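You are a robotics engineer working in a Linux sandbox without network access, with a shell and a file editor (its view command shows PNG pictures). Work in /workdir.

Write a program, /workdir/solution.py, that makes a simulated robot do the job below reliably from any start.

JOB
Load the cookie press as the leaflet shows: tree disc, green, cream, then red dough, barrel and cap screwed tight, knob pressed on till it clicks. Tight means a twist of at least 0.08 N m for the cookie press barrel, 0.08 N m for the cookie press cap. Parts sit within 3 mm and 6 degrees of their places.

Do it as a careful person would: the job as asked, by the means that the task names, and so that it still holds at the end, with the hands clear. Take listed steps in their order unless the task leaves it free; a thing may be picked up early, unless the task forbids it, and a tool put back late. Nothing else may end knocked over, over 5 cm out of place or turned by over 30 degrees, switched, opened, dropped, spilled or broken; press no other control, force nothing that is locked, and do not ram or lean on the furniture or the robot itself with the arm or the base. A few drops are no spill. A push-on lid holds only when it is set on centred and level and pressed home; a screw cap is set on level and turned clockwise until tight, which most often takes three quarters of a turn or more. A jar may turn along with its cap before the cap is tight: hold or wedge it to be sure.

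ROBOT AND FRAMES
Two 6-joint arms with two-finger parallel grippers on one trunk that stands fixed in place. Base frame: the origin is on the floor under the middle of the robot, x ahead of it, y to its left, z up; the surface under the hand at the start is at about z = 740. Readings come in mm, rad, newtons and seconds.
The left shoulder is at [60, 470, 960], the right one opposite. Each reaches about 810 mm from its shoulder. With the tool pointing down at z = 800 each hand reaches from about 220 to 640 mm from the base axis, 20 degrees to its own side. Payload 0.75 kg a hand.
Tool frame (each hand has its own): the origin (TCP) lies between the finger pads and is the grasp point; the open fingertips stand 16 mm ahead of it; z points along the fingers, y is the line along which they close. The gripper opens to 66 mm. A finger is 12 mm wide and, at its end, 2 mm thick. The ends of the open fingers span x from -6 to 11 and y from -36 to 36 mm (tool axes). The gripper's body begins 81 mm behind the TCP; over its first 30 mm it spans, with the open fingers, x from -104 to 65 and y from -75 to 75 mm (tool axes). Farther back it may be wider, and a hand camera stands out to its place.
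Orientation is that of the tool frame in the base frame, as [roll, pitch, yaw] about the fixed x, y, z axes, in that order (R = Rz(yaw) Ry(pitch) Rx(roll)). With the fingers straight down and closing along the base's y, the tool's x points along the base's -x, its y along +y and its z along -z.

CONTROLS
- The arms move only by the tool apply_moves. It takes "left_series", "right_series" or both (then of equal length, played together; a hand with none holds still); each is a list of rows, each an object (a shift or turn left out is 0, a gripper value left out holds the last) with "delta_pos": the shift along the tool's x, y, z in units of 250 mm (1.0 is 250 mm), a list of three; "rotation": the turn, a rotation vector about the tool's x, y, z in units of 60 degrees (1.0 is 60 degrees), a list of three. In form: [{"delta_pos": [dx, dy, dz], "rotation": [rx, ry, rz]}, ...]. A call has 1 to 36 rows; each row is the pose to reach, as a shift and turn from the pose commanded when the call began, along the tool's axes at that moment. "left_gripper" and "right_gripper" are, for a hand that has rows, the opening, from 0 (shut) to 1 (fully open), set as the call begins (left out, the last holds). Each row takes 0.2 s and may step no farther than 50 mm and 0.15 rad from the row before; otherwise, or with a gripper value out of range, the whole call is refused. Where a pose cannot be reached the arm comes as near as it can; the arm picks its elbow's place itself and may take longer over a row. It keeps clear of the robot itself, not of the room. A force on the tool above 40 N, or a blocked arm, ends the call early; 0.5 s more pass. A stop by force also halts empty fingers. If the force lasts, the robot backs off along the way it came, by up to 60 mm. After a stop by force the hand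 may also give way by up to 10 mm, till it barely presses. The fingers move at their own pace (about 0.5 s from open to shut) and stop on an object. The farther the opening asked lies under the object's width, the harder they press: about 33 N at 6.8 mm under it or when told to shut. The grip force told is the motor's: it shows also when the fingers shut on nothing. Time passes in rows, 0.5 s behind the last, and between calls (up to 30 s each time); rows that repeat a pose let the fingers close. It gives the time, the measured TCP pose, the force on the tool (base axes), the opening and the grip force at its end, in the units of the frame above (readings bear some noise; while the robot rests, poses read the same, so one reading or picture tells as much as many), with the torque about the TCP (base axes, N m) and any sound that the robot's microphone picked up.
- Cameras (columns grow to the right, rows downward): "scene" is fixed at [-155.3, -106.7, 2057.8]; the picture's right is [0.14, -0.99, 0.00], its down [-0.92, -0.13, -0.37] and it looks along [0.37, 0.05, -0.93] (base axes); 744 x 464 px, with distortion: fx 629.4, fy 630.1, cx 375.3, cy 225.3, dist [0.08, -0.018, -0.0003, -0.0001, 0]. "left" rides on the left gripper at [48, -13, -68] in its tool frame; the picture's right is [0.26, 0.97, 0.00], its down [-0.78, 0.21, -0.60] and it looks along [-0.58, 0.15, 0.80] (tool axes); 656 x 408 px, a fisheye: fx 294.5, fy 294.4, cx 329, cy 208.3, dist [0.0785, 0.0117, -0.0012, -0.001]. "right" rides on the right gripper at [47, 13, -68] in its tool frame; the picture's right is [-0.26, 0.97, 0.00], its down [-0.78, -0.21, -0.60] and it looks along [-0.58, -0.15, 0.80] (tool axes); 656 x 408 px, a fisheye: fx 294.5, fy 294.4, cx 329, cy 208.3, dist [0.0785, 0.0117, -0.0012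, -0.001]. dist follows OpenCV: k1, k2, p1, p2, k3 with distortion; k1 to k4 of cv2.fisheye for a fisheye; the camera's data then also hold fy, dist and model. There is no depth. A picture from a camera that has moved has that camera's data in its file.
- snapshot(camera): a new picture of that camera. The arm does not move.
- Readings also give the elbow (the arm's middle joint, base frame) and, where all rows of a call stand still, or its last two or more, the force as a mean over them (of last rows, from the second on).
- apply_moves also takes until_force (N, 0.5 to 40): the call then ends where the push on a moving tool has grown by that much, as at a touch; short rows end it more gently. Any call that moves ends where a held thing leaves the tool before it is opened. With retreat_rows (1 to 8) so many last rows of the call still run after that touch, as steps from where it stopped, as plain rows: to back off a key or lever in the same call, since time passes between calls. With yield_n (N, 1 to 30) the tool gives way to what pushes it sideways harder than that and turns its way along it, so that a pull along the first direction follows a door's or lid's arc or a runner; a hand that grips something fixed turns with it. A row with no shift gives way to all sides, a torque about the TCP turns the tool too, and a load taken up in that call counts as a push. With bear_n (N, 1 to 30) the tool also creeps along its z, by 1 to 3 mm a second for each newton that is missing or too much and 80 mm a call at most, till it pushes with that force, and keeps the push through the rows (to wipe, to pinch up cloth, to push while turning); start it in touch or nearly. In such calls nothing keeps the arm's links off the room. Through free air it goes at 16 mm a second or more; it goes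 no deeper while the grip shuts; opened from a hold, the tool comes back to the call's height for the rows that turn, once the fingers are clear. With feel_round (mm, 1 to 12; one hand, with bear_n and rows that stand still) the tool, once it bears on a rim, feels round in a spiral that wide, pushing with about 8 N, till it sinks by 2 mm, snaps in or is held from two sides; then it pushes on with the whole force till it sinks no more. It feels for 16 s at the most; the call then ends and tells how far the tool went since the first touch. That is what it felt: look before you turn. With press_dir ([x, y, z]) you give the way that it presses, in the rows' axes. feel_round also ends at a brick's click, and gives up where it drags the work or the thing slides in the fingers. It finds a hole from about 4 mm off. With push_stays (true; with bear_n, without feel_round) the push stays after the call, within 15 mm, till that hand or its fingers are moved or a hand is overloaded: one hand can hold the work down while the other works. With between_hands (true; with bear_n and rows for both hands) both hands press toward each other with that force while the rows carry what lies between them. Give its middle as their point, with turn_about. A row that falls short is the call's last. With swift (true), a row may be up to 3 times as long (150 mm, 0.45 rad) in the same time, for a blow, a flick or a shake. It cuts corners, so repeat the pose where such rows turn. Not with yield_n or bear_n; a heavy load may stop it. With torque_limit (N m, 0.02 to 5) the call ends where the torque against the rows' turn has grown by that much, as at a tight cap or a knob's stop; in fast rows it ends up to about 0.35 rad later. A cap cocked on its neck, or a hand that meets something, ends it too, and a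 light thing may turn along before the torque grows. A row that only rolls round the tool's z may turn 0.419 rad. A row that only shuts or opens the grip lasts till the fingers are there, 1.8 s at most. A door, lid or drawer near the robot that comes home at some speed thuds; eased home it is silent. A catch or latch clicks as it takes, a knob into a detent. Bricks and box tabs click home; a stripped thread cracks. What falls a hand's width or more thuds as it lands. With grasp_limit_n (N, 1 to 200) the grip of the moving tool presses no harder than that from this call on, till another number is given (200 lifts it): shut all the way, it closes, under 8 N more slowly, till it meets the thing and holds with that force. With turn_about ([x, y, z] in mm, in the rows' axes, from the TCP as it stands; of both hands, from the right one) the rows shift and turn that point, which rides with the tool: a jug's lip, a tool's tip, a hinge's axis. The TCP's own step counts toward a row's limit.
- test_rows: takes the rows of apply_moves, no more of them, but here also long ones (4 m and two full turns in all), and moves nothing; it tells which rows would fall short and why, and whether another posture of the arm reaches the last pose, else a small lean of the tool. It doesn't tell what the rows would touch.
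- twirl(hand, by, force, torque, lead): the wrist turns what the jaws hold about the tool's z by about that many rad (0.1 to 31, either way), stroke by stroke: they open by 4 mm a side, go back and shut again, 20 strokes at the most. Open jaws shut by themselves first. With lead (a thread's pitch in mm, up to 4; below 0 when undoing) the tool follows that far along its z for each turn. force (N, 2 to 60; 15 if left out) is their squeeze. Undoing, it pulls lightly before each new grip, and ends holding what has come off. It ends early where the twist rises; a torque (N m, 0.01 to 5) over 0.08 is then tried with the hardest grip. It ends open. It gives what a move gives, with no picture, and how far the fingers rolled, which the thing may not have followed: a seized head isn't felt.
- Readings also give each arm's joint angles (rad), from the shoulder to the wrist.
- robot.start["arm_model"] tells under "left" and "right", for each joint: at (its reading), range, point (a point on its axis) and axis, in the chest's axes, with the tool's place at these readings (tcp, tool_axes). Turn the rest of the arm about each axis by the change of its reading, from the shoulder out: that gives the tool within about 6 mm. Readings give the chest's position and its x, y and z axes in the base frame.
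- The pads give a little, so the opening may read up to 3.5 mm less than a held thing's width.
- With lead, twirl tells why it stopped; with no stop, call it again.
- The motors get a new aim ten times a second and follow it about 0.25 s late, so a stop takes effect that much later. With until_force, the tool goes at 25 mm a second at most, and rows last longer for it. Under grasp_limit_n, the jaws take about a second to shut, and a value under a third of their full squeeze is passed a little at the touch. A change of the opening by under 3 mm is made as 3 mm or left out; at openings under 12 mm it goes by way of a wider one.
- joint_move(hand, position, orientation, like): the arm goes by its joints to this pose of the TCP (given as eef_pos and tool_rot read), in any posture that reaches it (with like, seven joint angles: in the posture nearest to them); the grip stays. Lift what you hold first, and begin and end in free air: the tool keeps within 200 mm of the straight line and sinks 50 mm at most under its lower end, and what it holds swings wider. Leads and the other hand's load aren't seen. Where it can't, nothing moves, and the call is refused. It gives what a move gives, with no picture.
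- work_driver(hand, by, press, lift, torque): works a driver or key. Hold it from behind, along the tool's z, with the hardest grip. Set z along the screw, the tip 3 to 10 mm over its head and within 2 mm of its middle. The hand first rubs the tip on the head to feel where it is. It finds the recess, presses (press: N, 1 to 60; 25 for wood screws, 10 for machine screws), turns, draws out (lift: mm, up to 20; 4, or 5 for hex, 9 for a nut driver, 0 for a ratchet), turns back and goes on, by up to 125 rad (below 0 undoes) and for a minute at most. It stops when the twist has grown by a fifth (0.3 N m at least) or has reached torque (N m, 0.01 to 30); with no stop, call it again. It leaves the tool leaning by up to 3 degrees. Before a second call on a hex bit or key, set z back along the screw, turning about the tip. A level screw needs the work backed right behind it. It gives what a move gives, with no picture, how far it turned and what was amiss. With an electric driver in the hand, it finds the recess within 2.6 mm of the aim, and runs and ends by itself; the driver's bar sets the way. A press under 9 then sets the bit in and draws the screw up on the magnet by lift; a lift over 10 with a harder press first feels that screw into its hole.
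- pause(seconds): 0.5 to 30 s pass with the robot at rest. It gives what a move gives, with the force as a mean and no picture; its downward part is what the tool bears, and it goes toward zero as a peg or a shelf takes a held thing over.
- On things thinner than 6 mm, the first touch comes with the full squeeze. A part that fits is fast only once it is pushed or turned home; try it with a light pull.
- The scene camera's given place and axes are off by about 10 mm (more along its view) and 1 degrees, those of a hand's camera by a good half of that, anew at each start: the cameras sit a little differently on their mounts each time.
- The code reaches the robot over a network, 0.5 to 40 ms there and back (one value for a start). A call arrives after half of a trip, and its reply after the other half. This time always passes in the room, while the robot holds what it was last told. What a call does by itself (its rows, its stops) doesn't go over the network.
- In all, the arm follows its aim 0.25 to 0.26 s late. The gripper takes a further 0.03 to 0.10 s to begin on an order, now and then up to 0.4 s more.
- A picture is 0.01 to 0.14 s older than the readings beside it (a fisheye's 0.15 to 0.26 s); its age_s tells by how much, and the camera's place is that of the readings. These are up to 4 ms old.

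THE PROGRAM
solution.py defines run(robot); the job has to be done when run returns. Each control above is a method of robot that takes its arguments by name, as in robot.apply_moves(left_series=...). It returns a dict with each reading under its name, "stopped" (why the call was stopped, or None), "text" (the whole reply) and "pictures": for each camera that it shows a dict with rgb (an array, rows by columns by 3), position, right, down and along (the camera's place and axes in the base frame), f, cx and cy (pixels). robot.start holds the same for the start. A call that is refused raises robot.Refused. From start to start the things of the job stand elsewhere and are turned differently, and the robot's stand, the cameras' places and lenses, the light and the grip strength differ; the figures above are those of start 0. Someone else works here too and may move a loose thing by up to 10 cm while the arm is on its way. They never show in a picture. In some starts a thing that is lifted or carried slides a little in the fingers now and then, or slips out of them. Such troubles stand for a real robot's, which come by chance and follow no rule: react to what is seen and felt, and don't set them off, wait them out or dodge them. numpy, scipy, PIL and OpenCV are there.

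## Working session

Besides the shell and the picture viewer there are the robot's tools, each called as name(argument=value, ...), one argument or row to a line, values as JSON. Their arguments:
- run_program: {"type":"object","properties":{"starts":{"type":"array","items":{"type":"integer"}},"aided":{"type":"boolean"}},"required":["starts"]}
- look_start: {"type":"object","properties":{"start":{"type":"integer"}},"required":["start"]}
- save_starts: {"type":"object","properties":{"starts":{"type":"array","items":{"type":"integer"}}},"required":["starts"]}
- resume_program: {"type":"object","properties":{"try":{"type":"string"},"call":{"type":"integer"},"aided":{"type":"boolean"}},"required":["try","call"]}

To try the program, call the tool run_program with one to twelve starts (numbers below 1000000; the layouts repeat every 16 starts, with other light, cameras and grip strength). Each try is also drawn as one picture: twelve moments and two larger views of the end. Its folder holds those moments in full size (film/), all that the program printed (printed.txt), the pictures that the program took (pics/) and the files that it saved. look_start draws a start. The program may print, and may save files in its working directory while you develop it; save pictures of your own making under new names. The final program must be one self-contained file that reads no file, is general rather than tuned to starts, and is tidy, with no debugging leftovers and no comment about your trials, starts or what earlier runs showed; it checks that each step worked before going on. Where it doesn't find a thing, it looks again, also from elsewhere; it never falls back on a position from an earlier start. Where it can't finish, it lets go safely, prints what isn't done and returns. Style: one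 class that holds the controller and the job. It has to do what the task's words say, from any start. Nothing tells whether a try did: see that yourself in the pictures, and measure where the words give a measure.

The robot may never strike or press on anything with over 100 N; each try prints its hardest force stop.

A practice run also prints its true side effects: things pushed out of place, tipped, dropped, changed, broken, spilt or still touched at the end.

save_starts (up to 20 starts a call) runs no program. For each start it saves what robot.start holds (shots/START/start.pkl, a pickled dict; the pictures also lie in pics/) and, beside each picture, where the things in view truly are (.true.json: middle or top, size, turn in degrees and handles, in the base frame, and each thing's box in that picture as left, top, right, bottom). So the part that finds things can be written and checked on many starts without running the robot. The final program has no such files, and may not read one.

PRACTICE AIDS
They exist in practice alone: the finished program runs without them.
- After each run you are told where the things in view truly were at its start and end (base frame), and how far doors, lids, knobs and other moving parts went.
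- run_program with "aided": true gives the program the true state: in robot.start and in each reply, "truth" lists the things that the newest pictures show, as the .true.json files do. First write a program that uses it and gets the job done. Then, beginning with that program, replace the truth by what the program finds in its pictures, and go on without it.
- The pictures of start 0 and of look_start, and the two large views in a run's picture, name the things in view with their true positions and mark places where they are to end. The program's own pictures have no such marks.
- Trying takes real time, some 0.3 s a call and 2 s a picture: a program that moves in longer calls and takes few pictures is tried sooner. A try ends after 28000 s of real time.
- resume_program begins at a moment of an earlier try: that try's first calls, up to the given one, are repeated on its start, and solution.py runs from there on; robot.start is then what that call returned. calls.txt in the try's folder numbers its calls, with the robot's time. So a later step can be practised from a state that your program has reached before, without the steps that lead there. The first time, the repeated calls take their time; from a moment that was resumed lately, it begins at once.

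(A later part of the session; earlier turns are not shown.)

```bash
cd /workdir && cat src/10_kin.py src/40_find.py; cat dev.py
```

```text
"""Loads the cookie press: disc, barrel, three doughs, plunger, cap and knob.

Lengths are in mm, angles in rad and forces in N. Every part is a solid of revolution, and its
pose is the middle of its underside together with the direction of its axis.
"""
import itertools
from types import SimpleNamespace as Record

import cv2
import numpy as np
from scipy.spatial.transform import Rotation

UP = np.array([0.0, 0.0, 1.0])
TABLE_Z, BOARD_Z = 740.0, 750.0
BOARD_HALF = np.array([165.0, 400.0])

# ---------------------------------------------------------------- kinematics

SIDE = {"left": -1.0, "right": 1.0}
SHOULDER = {hand: np.array([60.0, -470.0 * side, 960.0]) for hand, side in SIDE.items()}
UPPER_ARM, FOREARM, HAND = np.array([59.55, 0.0, 300.0]), 300.0, 199.8
JOINT_LOW = np.array([-2.4, -1.6, 0.45, -1.45, -1.5, -2.75])
JOINT_HIGH = np.array([2.4, 1.1, 2.85, 1.45, 2.05, 2.75])
FRICTION = np.array([2.0, 10.5, 8.0, 3.0, 4.5, 4.0]) * 1e-3  # how far each joint trails its aim
STIFFNESS = np.array([43.0, 265.0, 227.0, 10.4, 37.1, 10.4])  # N m per rad


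def norm(v):
    return np.linalg.norm(v, axis=-1)


def unit(v):
    return v / (norm(v)[..., None] + 1e-12)


def rot(vector):
    return Rotation.from_rotvec(vector).as_matrix()


def unrot(matrix):
    return Rotation.from_matrix(matrix).as_rotvec()


def turn(axis, angle):
    """Rotation matrices about the x (0), y (1) or z (2) axis."""
    i, j = (axis + 1) % 3, (axis + 2) % 3
    m = np.zeros(np.shape(angle) + (3, 3))
    m[..., axis, axis] = 1
    m[..., i, i] = m[..., j, j] = np.cos(angle)
    m[..., j, i] = np.sin(angle)
    m[..., i, j] = -m[..., j, i]
    return m


def frame(axis):
    """The smallest rotation that takes z to the given axis."""
    pivot = np.cross(UP, axis)
    if norm(pivot) < 1e-9:
        pivot = np.array([1e-9, 0.0, 0.0])
    return rot(pivot / norm(pivot) * np.arctan2(norm(pivot), axis[2]))


def heading(azimuth):
    return np.array([np.cos(azimuth), np.sin(azimuth), 0.0])


def bearing(hand, point):
    """Azimuth of a point as seen from that hand's shoulder."""
    d = point[:2] - SHOULDER[hand][:2]
    return np.arctan2(d[1], d[0])


def pointing(azimuth, tilt=0.0, roll=0.0):
    """Tool axes with the fingers down, leaning by tilt toward the azimuth, then rolled."""
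    return turn(2, azimuth) @ turn(1, np.pi - tilt) @ turn(2, roll)


def forward(hand, q):
    """TCP, tool axes, elbow and wrist for joint angles q, one set or many."""
    s = SIDE[hand]
    upper = turn(2, s * q[..., 0]) @ turn(1, q[..., 1])
    fore = upper @ turn(1, q[..., 2])
    axes = fore @ turn(2, s * q[..., 3]) @ turn(1, q[..., 4]) @ turn(2, s * q[..., 5])
    elbow = SHOULDER[hand] + upper @ UPPER_ARM
    wrist = elbow + fore[..., 2] * FOREARM
    return wrist + axes[..., 2] * HAND, axes, elbow, wrist


def jacobian(hand, q):
    """Shift (rows 0 to 2) and turn (rows 3 to 5) of the tool for each joint."""
    p, axes = forward(hand, q + np.vstack([np.zeros(6), np.eye(6) * 1e-6]))[:2]
    return np.hstack([p[1:] - p[0], unrot(axes[1:] @ axes[0].T)]).T * 1e6


def inverse(hand, p, axes):
    """Joint angles for tool poses; NaN where the arm is too short."""
    s = SIDE[hand]
    w = p - axes[..., 2] * HAND - SHOULDER[hand]
    upper, slant = norm(UPPER_ARM), np.arctan2(UPPER_ARM[0], UPPER_ARM[2])
    c = (norm(w) ** 2 - upper ** 2 - FOREARM ** 2) / (2 * upper * FOREARM)
    bend = np.arccos(np.where(abs(c) < 1, c, np.nan))
    swing = np.arctan2(w[..., 1], w[..., 0])
    lift = (np.arctan2(norm(w[..., :2]), w[..., 2])
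            - np.arctan2(FOREARM * np.sin(bend), upper + FOREARM * np.cos(bend)))
    m = np.swapaxes(turn(2, swing) @ turn(1, lift + bend), -1, -2) @ axes
    k = np.where(m[..., 0, 2] < 0, -1.0, 1.0)
    return np.stack([s * swing, lift - slant, bend + slant,
                     s * np.arctan2(k * m[..., 1, 2], k * m[..., 0, 2]),
                     k * np.arccos(np.clip(m[..., 2, 2], -1, 1)),
                     s * np.arctan2(k * m[..., 2, 1], -k * m[..., 2, 0])], -1)


def within_limits(q):
    return ((q > JOINT_LOW) & (q < JOINT_HIGH)).all(-1)


def radius(hand, point):
    return norm(point[..., :2] - SHOULDER[hand][:2])


def flex(arm, q):
    """True joint angles less the motors' readings: fixed offsets and sag under the arm's weight."""
    p, axes, _, wrist = forward(arm.hand, q)
    r = radius(arm.hand, p)
    error = np.zeros(q.shape) + arm.model[:6]
    error[..., 1] += arm.model[6] * r / 400
    error[..., 2] += arm.model[7] * (np.sin(q[..., 1] + q[..., 2]) + 0.4 * norm(axes[..., :2, 2]))
    error[..., 4] += arm.model[8] * (radius(arm.hand, wrist) - r) / 200
    return error


def tool_pose(arm, q=None):
    """True TCP and tool axes for motor readings q, by default the present ones."""
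    q = arm.q if q is None else q
    p, axes = forward(arm.hand, q + flex(arm, q))[:2]
    return p + arm.model[9:12], axes


def solve(arm, p, axes):
    """Motor readings at which the tool truly has this pose."""
    q = inverse(arm.hand, p - arm.model[9:12], axes)
    return q - flex(arm, q - flex(arm, q))


def read_joints(hand, reply):
    """Joint readings, sharpened by the reading of the tool's pose."""
    q = np.delete(np.array(reply[hand + "_joint angles"], float), 2)
    p, axes = forward(hand, q)[:2]
    told = Rotation.from_euler("xyz", reply[hand + "_tool_rot"]).as_matrix()
    weight = np.repeat([1 / 0.15, 1 / 0.001], 3)
    miss = np.r_[reply[hand + "_eef_pos"] - p, unrot(told @ axes.T)] * weight
    rows = np.vstack([jacobian(hand, q) * weight[:, None], np.eye(6) / 0.0006])
    return q + np.linalg.lstsq(rows, np.r_[miss, np.zeros(6)], rcond=None)[0]


def trail(arm, q):
    """Where the joints come to rest less their aim, for the arm's way of travel and push."""
    droop = np.array([0, -4 + 17 * radius(arm.hand, forward(arm.hand, q)[0]) / 400, 7, 0, 0, 0]) * 1e-3
    load = jacobian(arm.hand, q)[2] * arm.push / 1000 / STIFFNESS if arm.push else 0
    return droop - arm.way * FRICTION + arm.trim + load

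# ---------------------------------------------------------------- finding parts

# Each part's shape and its tint: log red/green, log blue/green and log green against the board's blue.
PARTS = {"disc": ("disc", (-0.61, -0.27, 4.87)), "flower": ("disc", (0.67, 0.04, 4.3)),
         "star": ("disc", (0.0, -0.7, 5.1)), "green": ("dough", (-0.32, -0.31, 4.89)),
         "red": ("dough", (0.49, 0.09, 4.51)), "foot": ("foot", (0.15, -0.15, 4.25)),
         "cap": ("cap", (0.24, -0.24, 4.47)), "knob": ("knob", (-0.07, 0.1, 4.1)),
         "plunger": ("plunger", (-0.09, 0.08, 5.17)), "cream": ("dough", (-0.11, -0.02, 5.2)),
         "barrel": ("barrel", (-0.15, 0.14, 4.82))}
# The hue, as the first two entries of a tint, of what may be seen down the barrel.
HUES = {"disc": (-0.4, -0.2), "green": (-0.27, -0.28), "cream": (0.0, -0.14), "red": (0.52, 0.05)}
BOARD_RGB = np.array([80.0, 115.0, 160.0])
PEDESTAL = 10.0
# Angles between a part's axis and the vertical at which it can rest, the likeliest first.
RESTS = {"foot": (0, np.pi, 1.84), "disc": (0,), "barrel": (np.pi / 2, 0, np.pi), "dough": (0, np.pi / 2),
         "plunger": (0, 1.726), "cap": (0, np.pi, np.pi / 2), "knob": (0, np.pi, 1.27), "press": (0, 1.655)}


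def on_board(board, point, margin=0.0):
    local = (point[..., :2] - board[:2]) @ turn(2, board[2])[:2, :2]
    return (abs(local) < BOARD_HALF - margin).all(-1)


def depth_below(shape, axis):
    """How far a shape with this axis reaches below its middle."""
    r, z = shape.skin.T
    return (r * norm(axis[:2]) - (z - shape.height / 2) * axis[2]).max()


def resting(shape, spot, floor, tilt=0.0, azimuth=0.0):
    """A body that rests on a floor at that height, with its middle over the spot."""
    axis = heading(azimuth) * np.sin(tilt) + UP * np.cos(tilt)
    return make_body(shape, np.r_[spot[:2], floor + depth_below(shape, axis)] - axis * shape.height / 2, axis)


def come_to_rest(body):
    """The resting pose on the board that is nearest to a body's pose."""
    tilt = min(RESTS[body.shape.kind] + (np.pi,) * (body.shape.kind == "dough"), key=lambda t: abs(np.cos(t) - body.axis[2]))
    return resting(body.shape, middle(body), BOARD_Z, tilt, np.arctan2(body.axis[1], body.axis[0]))


def find_balance(views, board):
    """Gains that give the board its known colour in one camera, where there is no glare on it."""
    patches = lattice(turn(2, board[2]), (150, 380, 0), 15) + np.r_[board[:2], BOARD_Z]
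    colours = np.vstack([sample(v.image, project(v, patches))[sample(v.free, project(v, patches)) > 0] for v in views])
    return BOARD_RGB / np.median(colours[blueness(colours) > np.percentile(blueness(colours), 60)], 0)


def tints(views, points):
    """The tint of each point: its median over the views that see it."""
    seen = []
    for view in views:
        pixels = project(view, points)
        seen.append(np.where(sample(view.free, pixels)[..., None] > 0, sample(view.image, pixels) * view.arm.balance, np.inf))
    ranked = np.sort(seen, 0)
    count = np.isfinite(ranked).sum(0, keepdims=True)
    rgb = np.log(np.take_along_axis(ranked, count // 2, 0)[0].clip(0, 1e4) + 15)
    return np.stack([rgb[..., 0] - rgb[..., 1], rgb[..., 2] - rgb[..., 1], rgb[..., 1]], -1)


def likeness(tint, name):
    spread = (0.075, 0.08, 0.17) if name in ("barrel", "cream", "plunger") else (0.13, 0.11, 0.3)
    return np.exp(-0.5 * norm((tint - PARTS[name][1]) / spread) ** 2)


def share_of(hue, view, points, margin):
    """The share of the points that show a hue in a view."""
    seen = sample(view.free, project(view, points)) > 0
    return (seen & (norm(tints([view], points)[:, :2] - HUES[hue]) < margin)).mean()


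def is_missing(body, view):
    """Whether the view shows bare board where the body should hide it."""
    red, blue, green = tints([view], ring(body, 2, 0.7 * body.shape.radius)).T
    return ((blue > 0.12) & (blue - red > 0.33) & (green > 4.35)).mean() > 0.75


def tint_map(views, board):
    """Tints over the board and the table round it, at the height of the parts."""
    grid = np.stack(np.meshgrid(np.arange(-240, 181, 3.0), np.arange(-520, 520, 3.0), 767.0, indexing="ij"), -1)[:, :, 0]
    grid = grid @ turn(2, board[2]).T + np.r_[board[:2], 0]
    return grid, tints(views, grid)


def likely_spots(name, grid, tint, taken):
    """Up to five spots that have the part's tint, away from the bodies that are known."""
    score = likeness(tint, name)
    for body in taken:
        for height in np.linspace(0, body.shape.height, 7):
            score[norm(grid[..., :2] - on_axis(body, height)[:2]) < body.shape.radius + 3] = 0
    size = 6.0 if name in ("foot", "barrel") else 3.0
    score, spots = cv2.GaussianBlur(score, (0, 0), size) - cv2.GaussianBlur(score, (0, 0), 3 * size), []
    least = max(0.25 * score.max(), 0.03)
    while len(spots) < 5 and score.max() > least:
        spots.append(grid[np.unravel_index(score.argmax(), score.shape)])
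        score[norm(grid - spots[-1]) < 45] = 0
    return spots


def level_axes(body):
    """Axes whose z is up and whose x lies under the body's own axis."""
    return turn(2, np.arctan2(body.axis[1], body.axis[0]))


def settle_fit(body, views, others, reaches=(5, 3, 2, 2)):
    """Fits a body that rests on something; one that stands on an end is held upright."""
    tilt = 0.002 if abs(body.axis[2]) > 0.999 else 0.1
    return fit_body(body, views, (10, 10, 0.7 + 10 * tilt, 0.002 if tilt < 0.1 else 0.2, tilt, 0.2), level_axes(body),
                    others, reaches)


def sure_match(shape):
    """The share of its outline that a part shows when it is well found; the clear barrel shows less."""
    return 0.36 if shape.kind in ("barrel", "press") else 0.5


def nearest_views(views, spot):
    return sorted(views, key=lambda view: norm(view.eye - spot) + 1000 * (sample(view.free, project(view, spot)) == 0))[:6]


def rest_at(shape, spot, views, board, others):
    """The resting pose near a spot that best explains the pictures."""
    kind, best, reach = shape.kind, None, 28 if shape.radius > 30 else 14
    views = nearest_views(views, spot)
    floors = [BOARD_Z + PEDESTAL, BOARD_Z, TABLE_Z] if kind == "disc" else [BOARD_Z, TABLE_Z]
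    if on_board(board, spot, 30):
        floors.pop()
    for tilt in RESTS[kind] + (() if on_board(board, spot, 30) or shape.height > 40 else (0.5,)):
        whole = np.pi if tilt == np.pi / 2 and kind in ("barrel", "dough") else 2 * np.pi
        found = []
        for azimuth in np.arange(0, whole, 9.0 / shape.height + 0.07) if np.sin(tilt) > 0.01 else [0.0]:
            body = resting(shape, spot, floors[0], tilt, azimuth)
            shifts = lattice(level_axes(body), (reach + 0.35 * shape.height * np.sin(tilt), reach, 0), 2.0)
            shifts = np.vstack([shifts + UP * (floor - floors[0]) for floor in floors])
            found.append(search_body(body, views, shifts))
        for body in sorted(found, key=lambda b: -b.support)[:2]:
            body = settle_fit(body, views, others)
            if best is None or body.match > best.match + 0.02:
                best = body
        if best.match > sure_match(shape) + (0 if on_board(board, spot, 30) else 0.2):
            break
    return best


def find_part(name, shape, views, board, chart, others, hints=()):
    """The best body for a part among the hinted spots and those of its tint, or None."""
    best = None
    for spot in [*likely_spots(name, *chart, others), *hints]:
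        body = rest_at(shape, spot, views, board, others)
        if best is None or body.match > best.match + 0.05:
            best = body
        if best.match > sure_match(shape):
            break
    return best if best is not None and best.match > max(0.65 * sure_match(shape), 0.32) else None


def find_again(old, views, others):
    """A part in the pose that it had, close to its last place, or None. The clear barrel is sought farther."""
    reach = 110 if old.doubt and old.shape.kind == "barrel" else 14
    views = nearest_views(views, middle(old))
    body = settle_fit(search_body(old, views, lattice(np.eye(3), (reach, reach, 0), 2.0)), views, others)
    return body if body.match > sure_match(old.shape) else None


import sys,copy,time,traceback,pickle; sys.path.insert(0,'/workdir')
import press; from press import *; from rec import *
np.set_printoptions(precision=1,suppress=True,linewidth=220)
NAMES={'foot':'press foot','disc':'tree disc','barrel':'barrel','green':'green dough','cream':'cream dough','red':'red dough','plunger':'plunger','cap':'press cap','knob':'knob','flower':'flower','star':'star disc'}
def short(k):
    for n,v in NAMES.items():
        if v in k: return n
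def bs(b): return '%s t%.1f%s'%(b.base,np.degrees(np.arccos(np.clip(b.axis[2],-1,1))),' m%.2f'%b.match if hasattr(b,'match') else '')
def hs(b): return '%s lean%.1f'%(b.base,np.degrees(np.arctan2(-b.axis[0],-b.axis[2])))
def fmt(x):
    if isinstance(x,Record):
        if hasattr(x,'hand'): return x.hand
        if hasattr(x,'place'): return 'hop(%s g%d%s -> %s)'%(x.arm.hand,x.grasp,' lean%.0f'%np.degrees(GRASPS[x.body.shape.kind][x.grasp][1]),bs(x.place) if x.place else None)
        if hasattr(x,'shape'): return bs(x)
        return 'v%d'%getattr(x,'n',-1)
    if isinstance(x,(list,tuple)): return '['+','.join(fmt(v) for v in x[:4])+']'
    if isinstance(x,np.ndarray): return str(x) if x.size==3 else '.'
    if isinstance(x,float): return '%.2f'%x
    return 'fn' if callable(x) else str(x)
class Dev(CookiePressLoader):
    depth=0
    def __init__(s,robot,log='log.txt'):
        s.f=open(log,'w'); s.n=0; s.seen={}; s.views=[]; s.fits=[]; s.t0=time.time(); super().__init__(robot)
    def say(s,*a): print('%4d %6.1f'%(getattr(s.robot,'i',None) if isinstance(s.robot,Replay) else len(s.robot.calls),s.reply['time_s']),'  '*s.depth,*a,file=s.f,flush=True)
    def note(s,r):
        super().note(r)
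        if r['stopped']: s.say('STOPPED',r['stopped'])
        if 'heard' in r['text']: s.say('HEARD',r['text'][r['text'].find('heard'):])
    def snap(s,arm):
        v=super().snap(arm); v.n=len(s.views); v.call=(s.robot.i if isinstance(s.robot,Replay) else len(s.robot.calls))-1
        r=s.robot.calls[v.call][2]; T={short(t['name']):t for t in r.get('truth') or [] if short(t['name'])}
        s.views.append(dict(call=v.call,hand=arm.hand,q=v.q,width=v.width,truth=T))
        held=[a.held.name for a in s.arms if a.held]
        for n,t in T.items():
            c=np.array(t['centre']); o=s.seen.get(n)
            if n not in held and o is not None and (norm(c-o[0])>2.5 or abs(t['tilt']-o[1])>2): s.say('   TRUTH',n,o[0],'->',c,'tilt',t['tilt'],'(v%d)'%v.n)
            s.seen[n]=(c,t['tilt'])
        for a in s.arms:
            if a.held and a.held.name in T and s.board is not None and a is arm:
                t=T[a.held.name]; p,R=tool_pose(a); s.say('   truth in hand',R.T@(s.tomodel(t['centre'])-p),'tilt',t['tilt'],'w',a.width)
        return v
    def tomodel(s,p):
        if not hasattr(s,'tb'): s.tb=[t for k,t in s.robot.truth.items() if 'board' in k][0]
        return turn(2,s.board[2]-np.radians(s.tb['yaw']+90))@(np.array(p,float)-np.r_[s.tb['centre'][:2],0])+np.r_[s.board[:2],0]
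    def save(s): pickle.dump(dict(views=s.views,fits=s.fits,arms=s.arms,board=s.board),open('dev.pkl','wb'))
def wrap(name,post=None,enter=False):
    f=getattr(CookiePressLoader,name,None)
    if f is None: return
    def g(s,*a,**k):
        args=' '.join(fmt(x) for x in a)
        if enter: s.say('>',name,args)
        s.depth+=enter
        try: r=f(s,*a,**k)
        except Exception as e: s.depth-=enter; s.say('!',name,args,repr(e)[:120] if isinstance(e,Trouble) else traceback.format_exc()); raise
        s.depth-=enter; s.last=r
        if not enter or r is not None or post: s.say('=',name,'' if enter else args,'' if r is None else '-> '+fmt(r),post(s,*a) if post else '')
        return r
    setattr(Dev,name,g)
for n in 'fit_disc fit_barrel move_press fit_dough fit_plunger fit_cap fit_knob pick put inspect present enter screw_down clamp_rod unclamp_rod look_for recover look_round take_hold tamp foot_follows free_hands stand_down make_room'.split(): wrap(n,enter=True)
for n in 'refit plan sink locate seated in_mouth'.split(): wrap(n)
wrap('survey',lambda s:' '.join('\n      %s %s'%(n,bs(b)) for n,b in s.parts.items())+' real %.0f'%(time.time()-s.t0),True)
wrap('at_seat',lambda s,n:'rise %.1f'%(s.last.base[2]-s.press.base[2]-SEATS[n]))
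wrap('gauge',lambda s,a,v:hs(a.held.body)+' mid %s m%.2f'%(middle(a.held.body),a.held.body.match))
wrap('grip',lambda s,a,*x:'w %.1f z %.1f'%(a.width,tool_pose(a)[0][2]))
wrap('bear',lambda s,a,*x:'z %.1f F %s'%(s.height_of(a),s.reply[a.hand+'_wrist_force']))
_ease=CookiePressLoader.ease
def ease(s,arm,p,axes,*a,**k):
    _ease(s,arm,p,axes,*a,**k); s.say('   ease',tool_pose(arm)[0]-p)
Dev.ease=ease
_play=CookiePressLoader.play
def play(s,arm,goals,**k):
    _play(s,arm,goals,**k)
    if arm.push and arm.held and len(goals)>3: s.say('   twist lag %.0f z %.1f w %.1f'%((arm.goal-arm.q)[5]*1000*SIDE[arm.hand],s.height_of(arm),arm.width))
Dev.play=play
def drive(robot):
    r=Recorder(robot); m=Dev(r); fb=press.fit_body
    def fit(body,views,spread,axes=np.eye(3),others=(),reaches=(5,3,2,2)):
        b=fb(body,views,spread,axes,others,reaches)
        if m.parts or m.pedestals: 
            if m.pedestals: m.fits.append(dict(who=sys._getframe(1).f_code.co_name+'/'+sys._getframe(2).f_code.co_name,body=copy.copy(body),views=[v.n for v in views],spread=spread,axes=axes,others=[copy.copy(o) for o in others],reaches=reaches,result=make_body(b.shape,b.base,b.axis),match=b.match))
        return b
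    press.fit_body=fit
    try: m.run(); print(m.reply['time_s'],'real %.0f'%(time.time()-m.t0)); m.say('DONE')
    except Exception as e: m.say(traceback.format_exc()); print('EXC',repr(e)[:200],m.fitted)
    finally: r.save(); m.save()
```

```bash
cd /workdir && ls runs | tail -20; cat /tmp/ed.py; for d in runs/044_*; do echo $d; grep -n 'screw_down\|twist lag\|foot_follows\|truth in hand' $d/log.txt | awk '/> screw_down/{on=1; printf "\n  SD:"} on&&/twist lag/{printf " %s/%s", $(NF-4), $(NF-2)} on&&/truth in hand/{printf " TRUTH %s %s %s %s", $7,$8,$9,$10} /= foot_follows/{printf " FF %s",$NF; on=0} /= screw_down/{printf " => %s",$NF}' | cut -c1-420; echo; done
```

```text
040_start50
040_start52
040_start53
040_start54
040_start55
040_start56
041_start48
041_start53
041_start55
041_start56
042_start48
043_start48
044_start48
044_start57
044_start58
044_start59
044_start60
044_start61
044_start62
044_start63
import re
def sub(f,a,b,cnt=1):
    s=open('/workdir/src/'+f).read()
    assert a in s,(f,a)
    open('/workdir/src/'+f,'w').write(s.replace(a,b,cnt))
def meth(f,name,new):
    s=open('/workdir/src/'+f).read()
    m=re.search(r'^    def %s\(.*?(?=^    def |^    @|^    # ---|\Z)'%name,s,re.S|re.M)
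    assert m,(f,name)
    open('/workdir/src/'+f,'w').write(s[:m.start()]+(new.strip('\n')+'\n\n' if new else '')+s[m.end():])
def func(f,name,new):
    s=open('/workdir/src/'+f).read()
    m=re.search(r'^def %s\(.*?(?=^def |^# |^[A-Z]|\Z)'%name,s,re.S|re.M)
    assert m,(f,name)
    open('/workdir/src/'+f,'w').write(s[:m.start()]+(new.strip('\n')+'\n\n\n' if new else '')+s[m.end():])
runs/044_start48

  SD: 17/766.1 19/766.1 15/766.0 19/767.4 24/767.5 18/767.3 23/767.1 => True TRUTH [-4.2 0.7 61.9] tilt FF False
  SD: 3/767.2 4/766.7 3/766.3 4/767.4 5/767.3 2/766.8 8/765.8 4/765.3 3/764.9 6/765.9 1/765.3 2/765.0 -0/764.3 7/763.7 26/763.3 25/763.7 28/762.9 => True TRUTH [-1.1 -1.6 61. ] FF True
  SD: 3/883.3 6/882.2 0/881.6 -1/881.2 2/880.7 1/880.3 4/879.0 -1/878.5 -1/877.8 1/877.8 -1/877.3 1/876.8 -4/875.6 0/874.7 29/873.8 29/874.3 35/873.1 => True TRUTH [-1.7 -0.8 14.8] tilt TRUTH [ 1.1 0.4 14. TRUTH [ 1.1 1.3 14.6]

runs/044_start57

  SD: 19/764.0 7/764.2 13/764.2 19/763.6 19/763.3 22/763.2 19/763.0 => True TRUTH [-7.8 0.8 55.4] tilt FF False
  SD: 0/766.7 8/766.3 3/766.0 4/767.0 5/766.1 6/765.7 3/764.8 4/764.1 3/763.3 6/763.3 1/763.0 4/762.2 8/761.1 5/760.2 17/759.8 19/758.2 23/757.1 => True TRUTH [-2.8 -3.5 51.1] tilt FF True
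  SD: 4/882.9 -2/881.9 3/881.4 3/881.0 7/880.0 5/879.2 -3/878.6 6/877.8 6/876.8 1/876.6 1/875.4 2/874.6 3/873.7 4/872.8 31/871.7 34/871.0 28/869.8 => True TRUTH [ 7.3 -1.3 13.4] TRUTH [ 3.1 -0.3 16.3] TRUTH [ 2.7 -0.8 16.2]

runs/044_start58

  SD: 11/764.3 14/764.4 13/764.2 20/762.8 21/761.2 13/760.5 12/759.7 17/759.2 13/758.5 17/757.1 19/756.6 16/755.3 => True TRUTH [-5.3 2.2 49.3] tilt FF False
  SD: 6/766.3 6/765.9 8/765.2 -0/765.6 6/764.8 4/763.7 7/762.7 2/762.1 3/761.3 1/762.6 5/761.7 5/760.7 4/759.6 6/759.0 19/758.5 34/756.9 29/754.9 => True TRUTH [-3.4 -1. 55.6] tilt FF True
  SD: 2/881.1 -6/879.9 4/879.2 3/878.6 9/878.6 1/878.4 3/877.3 3/875.5 3/874.7 4/874.6 -1/873.8 7/873.1 6/872.4 -2/871.6 19/870.6 19/866.1 29/864.8 => True TRUTH [ 7.1 0.2 11.3] TRUTH [ 1.8 1.7 14.3] TRUTH [ 1.9 2.2 15.

runs/044_start59

  SD: 2/771.0 3/770.6 5/770.1 1/769.9 5/769.3 5/768.8 10/768.0 9/767.7 2/767.3 -2/766.8 2/765.8 6/765.5 4/764.9 6/764.3 24/762.2 27/759.0 26/757.4 => True TRUTH [-3.2 -0.9 50.6] tilt FF True
  SD: -3/883.5 1/883.0 1/882.2 8/882.3 -0/881.3 -1/880.7 -1/879.9 4/879.0 5/878.3 0/877.8 3/876.6 2/876.0 6/875.6 2/874.5 26/873.3 25/873.4 23/869.6 => True TRUTH [ 4.7 -0.2 12.7] TRUTH [ 4. -0.3 13.5] TRUTH [ 3.6 -0.9 13.2]

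runs/044_start60

  SD: 14/764.9 9/765.1 12/764.8 25/761.2 24/761.0 18/760.0 21/759.1 => True TRUTH [-12.3 1. 53.6] tilt FF True

runs/044_start61

  SD: 16/766.2 15/766.1 12/765.7 18/766.5 27/766.5 24/766.6 23/766.5 => True TRUTH [-4. 1.2 57. ] FF False
  SD: 20/766.0 14/766.3 12/766.1 22/766.7 19/767.1 27/766.8 21/766.4 => True TRUTH [-7.8 1.1 57.2] tilt FF False
  SD: 5/768.2 6/768.0 3/767.7 6/768.7 9/768.6 3/768.2 4/767.5 6/766.5 6/765.7 9/766.2 6/766.2 9/765.4 -1/764.9 9/763.6 27/762.9 24/764.1 26/764.0 => True TRUTH [-2.8 -2.6 60.2] tilt FF True

runs/044_start62

  SD: 7/768.4 7/767.9 7/767.2 2/767.4 3/766.8 7/766.2 6/765.5 11/764.5 8/764.1 1/764.2 4/763.8 8/763.2 0/762.4 10/761.8 27/761.4 27/760.2 25/759.0 => True TRUTH [-1.1 -1.3 52.5] tilt FF True

runs/044_start63

  SD: 8/768.4 2/767.8 6/767.1 4/766.4 5/765.8 4/764.7 8/764.2 -0/763.4 3/762.7 5/762.5 -0/761.6 0/760.6 10/760.3 6/760.0 19/759.0 28/759.1 25/758.2 => True TRUTH [-4.1 -1.1 53.7] tilt FF True
  SD: 6/883.4 2/882.6 -2/882.3 3/881.9 7/881.3 11/880.6 3/879.9 9/879.6 12/878.7 7/878.4 -0/877.7 8/877.3 5/876.8 5/876.2 31/875.6 34/874.9 36/874.5 => True TRUTH [ 8.3 0.5 12.5] TRUTH [ 3.1 -0.8 15.2] TRUTH [ 3.4 -0.5 15.7]
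```

```bash
cd /workdir && cat rec.py dv.py | head -120; cat /tmp/t20.py; for s in 58 62; do grep -B18 "doesn't come to rest" runs/044_start$s/log.txt | head -20 | cut -c1-100; done
```

```text
import pickle,glob,cv2,numpy as np,os
class Recorder:
    def __init__(s,robot):
        s.robot=robot; s.start=robot.start; s.Refused=robot.Refused; s.calls=[]; s.truth={}
        s.first={k:v for k,v in robot.start.items()}; s.see(robot.start)
    def see(s,r):
        for t in r.get('truth') or []: s.truth[t['name']]=t
    def __getattr__(s,name):
        def f(**kw):
            try: r=getattr(s.robot,name)(**kw)
            except s.Refused as e: s.calls.append((name,kw,('Refused',str(e)))); raise
            s.see(r); c=dict(r); c['pictures']={h:{k:v for k,v in p.items() if k!='rgb'} for h,p in (r.get('pictures') or {}).items()}
            s.calls.append((name,kw,c)); return r
        return f
    def save(s): pickle.dump((s.first,s.calls),open('rec.pkl','wb'))
class Done(BaseException): pass
class Replay:
    class Refused(Exception): pass
    def __init__(s,d,upto=None):
        s.start,s.calls=pickle.load(open(d+'/rec.pkl','rb')); s.i=0; s.truth={}; s.see(s.start); s.upto=upto
        s.pic={}
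        for h in ('left','right','scene'):
            I=[i for i,c in enumerate(s.calls) if isinstance(c[2],dict) and h in c[2]['pictures']]; F=sorted(glob.glob(f'{d}/pics/*_{h}.png'),key=lambda f:int(os.path.basename(f).split('_')[0]))
            for i,f in zip(I[::-1],F[::-1]): s.pic[i,h]=f
    see=Recorder.see
    def reply(s,i):
        r=dict(s.calls[i][2]); r['pictures']={h:dict(p,rgb=cv2.imread(s.pic[i,h])[...,::-1].copy()) for h,p in r['pictures'].items()}; return r
    def __getattr__(s,name):
        def f(**kw):
            if s.i>=(s.upto or len(s.calls)) or s.calls[s.i][0]!=name: raise Done(s.i,name)
            s.i+=1
            if not isinstance(s.calls[s.i-1][2],dict): raise s.Refused()
            r=s.reply(s.i-1); s.see(r); return r
        return f
import sys; sys.path.insert(0,'/workdir')
from press import *; import press; from rec import *
import time
np.set_printoptions(precision=1,suppress=True,linewidth=220)
COL=[(0,255,0),(255,0,255),(255,255,0),(0,255,255),(255,0,0)]
def draw(view,pts,scale=1,crop=None,mask=False,text=None):
    im=cv2.resize(np.clip(view.image,0,255).astype(np.uint8),None,fx=scale,fy=scale,interpolation=cv2.INTER_CUBIC)
    if mask: cv2.drawContours(im,cv2.findContours(cv2.resize(view.free,None,fx=scale,fy=scale),cv2.RETR_LIST,cv2.CHAIN_APPROX_NONE)[0],-1,(255,128,0),1)
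    for k,P in enumerate(pts):
        for u in project(view,P):
            if np.isfinite(u).all() and abs(u).max()<3000: cv2.circle(im,tuple(int(round(v)) for v in ((u+.5)*scale-.5)),1 if scale>2.5 else 0,COL[k%5],-1)
    if crop is not None: im=cv2.getRectSubPix(im,(int(crop[2]*scale),int(crop[3]*scale)),(float(crop[0]*scale),float(crop[1]*scale)))
    if text: cv2.putText(im,text,(3,12),0,.4,(255,255,0))
    return im
def sheet(ims,cols=3,size=None,out='/tmp/a.png'):
    if size: ims=[cv2.resize(i,size,interpolation=cv2.INTER_AREA) for i in ims]
    h=max(i.shape[0] for i in ims); w=max(i.shape[1] for i in ims)
    W=np.zeros((h*((len(ims)+cols-1)//cols),w*min(cols,len(ims)),3),np.uint8)
    for k,i in enumerate(ims): W[h*(k//cols):h*(k//cols)+i.shape[0],w*(k%cols):w*(k%cols)+i.shape[1]]=i
    cv2.imwrite(out,W[...,::-1])
NAMES={'foot':'press foot','disc':'tree disc','barrel':'barrel','green':'green dough','cream':'cream dough','red':'red dough','plunger':'plunger','cap':'press cap','knob':'knob','flower':'flower','star':'star disc','board':'board'}
def tr(truth,name):
    for k,t in truth.items():
        if NAMES[name] in k: return t
SURV=['runs/036_start2']+sorted(glob.glob('/workdir/runs/037_start*'))
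KIND=dict(foot='foot',disc='disc',flower='disc',star='disc',green='dough',cream='dough',red='dough',plunger='plunger',cap='cap',knob='knob',barrel='barrel')
def truebody(truth,n):
    t=tr(truth,n); sh=SHAPES[KIND[n]]; c=np.array(t['centre'],float)
    if n=='barrel' and t['tilt']>60: a=heading(np.radians(t['yaw']-90)); c[2]=772.7; return make_body(sh,c-a*62.5,a)
    return make_body(sh,np.r_[c[:2],760 if KIND[n]=='disc' else 750]) if t['tilt']<5 else None
def surveyed(d):
    r=Replay(d); m=CookiePressLoader(r); V=m.survey(); calibrate(m.arms,V,m.board,[],[60,40,25,15,8,4,3]); [setattr(a,'balance',find_balance([v for v in V if v.arm is a],m.board)) for a in m.arms]; return r,m,V
def tomodel(m,truth):
    b=tr(truth,'board'); R=turn(2,m.board[2]-np.radians(b['yaw']+90)); c=np.r_[b['centre'][:2],0]
    return lambda p: R@(np.array(p,float)-c)+np.r_[m.board[:2],0]
import json
def layout(k):
    T={}
    for kk in (k,k+16,k+32):
      for f in glob.glob(f'shots/{kk}/pics/*.true.json')+glob.glob(f'shots/{kk}/*.true.json'):
        j=json.load(open(f)); j=j['things'] if isinstance(j,dict) else j
        for t in j: T[t['name']]=t
    return T
def anybody(T,n):
    t=tr(T,n); sh=SHAPES[KIND[n]]; b=truebody(T,n)
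    if b: return b
    a=heading(np.radians(t['yaw']-90))*np.sin(np.radians(t['tilt']))+UP*np.cos(np.radians(t['tilt']))
    return make_body(sh,np.array(t['centre'])+.5-a*sh.height/2,a)
class Run:
    def __init__(s,d):
        s.d=d; s.D=pickle.load(open(d+'/dev.pkl','rb')); s.r=Replay(d); s.arms={a.hand:a for a in s.D['arms']}; s.fits=s.D['fits']; s.board=s.D['board']
    def view(s,n):
        v=s.D['views'][n]; a=s.arms[v['hand']]; a.q=v['q']; a.width=v['width']
        w=make_view(a,s.r.reply(v['call'])['pictures'][v['hand']]); w.n=n; w.truth=v['truth']; return w
    def of(s,n,who=''): return [f for f in s.fits if n in f['views'] and who in f['who']]
from dv import *
import copy
def shape_for(old,inner):
    s=Record(**vars(old))
    if inner and old.kind=='press':
        r=s.rims.copy(); r[(r[:,0]==20)&(r[:,1]==139),7]=1; s.rims=r
    return s
out=[]
for d in sorted(glob.glob('runs/04[14]_start*'))[int(sys.argv[1])::2]:
    R=Run(d); print(d)
    for f in R.fits:
        if f['who']=='settle_fit/refit' and len(f['views'])==3 and f['result'].shape.kind in('press','foot') and f['result'].shape.height<210:
            V=[R.view(n) for n in f['views']]; t=V[0].truth.get('foot'); 
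            if not t or t['centre'][2]!=764: continue
            res=[f['result']]; res[0].match=f['match']
            for inner in (0,1):
                b=make_body(shape_for(f['result'].shape,inner),np.r_[f['result'].base[:2]+[3.1,-2.2],750])
                b=search_body(b,V,lattice(np.eye(3),(8,8,0),1.0),f['others']); b=settle_fit(b,V,f['others'],(4,3,2,2)); res.append(b)
            h=min(res[0].shape.height,139)
            print(' v%-3d h%3d true %s'%(V[0].n,res[0].shape.height,np.array(t['centre'][:2],int)),' | '.join('%s t%.1f m%.2f'%(on_axis(b,h)-np.r_[t['centre'][:2],750+h],np.degrees(np.arccos(b.axis[2])),b.match) for b in res),flush=True)
 238  438.9    = present  -> [[388.5 169.6 776.3],.] 
 238  438.9    > enter left [388.5 169.6 776.3] . 6
 239  441.6         ease [ 1.2 -0.3 -1.8]
 240  444.0         ease [ 0.9 -0.9  1. ]
 241  446.3         ease [-1.8  2.2 -1. ]
 242  448.6         ease [-0.8 -0.5  1.6]
 243  451.1         ease [ 0.6  0.3 -0.4]
 244  453.4         ease [-0.1 -1.   1.2]
 245  455.8         ease [ 0.2  0.4 -0.3]
 246  458.1         ease [-0.2 -0.9  0.3]
 247  460.4         ease [-0.1 -0.1  0.5]
 248  462.9         ease [-0.4  0.4  1. ]
 249  465.2         ease [ 0.7  0.1 -0.3]
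 250  467.7         ease [ 0.5 -1.   0.9]
 251  470.0         ease [ 1.3 -0.2  0.1]
 252  472.5         ease [-0.6 -0.3  0.1]
 253  474.9         ease [-1.2 -0.3  1.1]
 254  477.4         ease [-0.4  0.6 -1.1]
 254  477.4    ! enter left [388.5 169.6 776.3] . 6 Trouble("the arm doesn't come to rest over the p
 254  477.4  ! fit_barrel barrel Trouble("the arm doesn't come to rest over the press")
 142  264.0    = present  -> [[333.7  50.1 779.2],.] 
 142  264.0    > enter left [333.7  50.1 779.2] . 6
 143  266.7         ease [-2.1 -1.2 -6.7]
 144  269.0         ease [2.5 1.4 0.5]
 145  271.4         ease [ 0.3  0.5 -0.2]
 146  273.7         ease [-0.4  0.3  1.4]
 147  276.0         ease [-2.   0.4  2.1]
 148  278.4         ease [0.2 0.1 2.6]
 149  280.8         ease [1.1 0.  1.4]
 150  283.1         ease [ 0.7 -1.4  0.3]
 151  285.5         ease [ 0.2  0.7 -2.5]
 152  287.8         ease [-0.1  0.8  1.1]
 153  290.1         ease [ 0.2 -0.4  0.8]
 154  292.5         ease [ 0.5  0.8 -0.1]
 155  294.8         ease [ 0.4  1.8 -1.6]
 156  297.2         ease [-0.1 -0.6  3.1]
 157  299.5         ease [-1.  -0.6 -0.2]
 158  301.8         ease [-1.  -1.4  0.3]
 158  301.8    ! enter left [333.7  50.1 779.2] . 6 Trouble("the arm doesn't come to rest over the p
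 158  301.8  ! fit_barrel barrel Trouble("the arm doesn't come to rest over the press")
```

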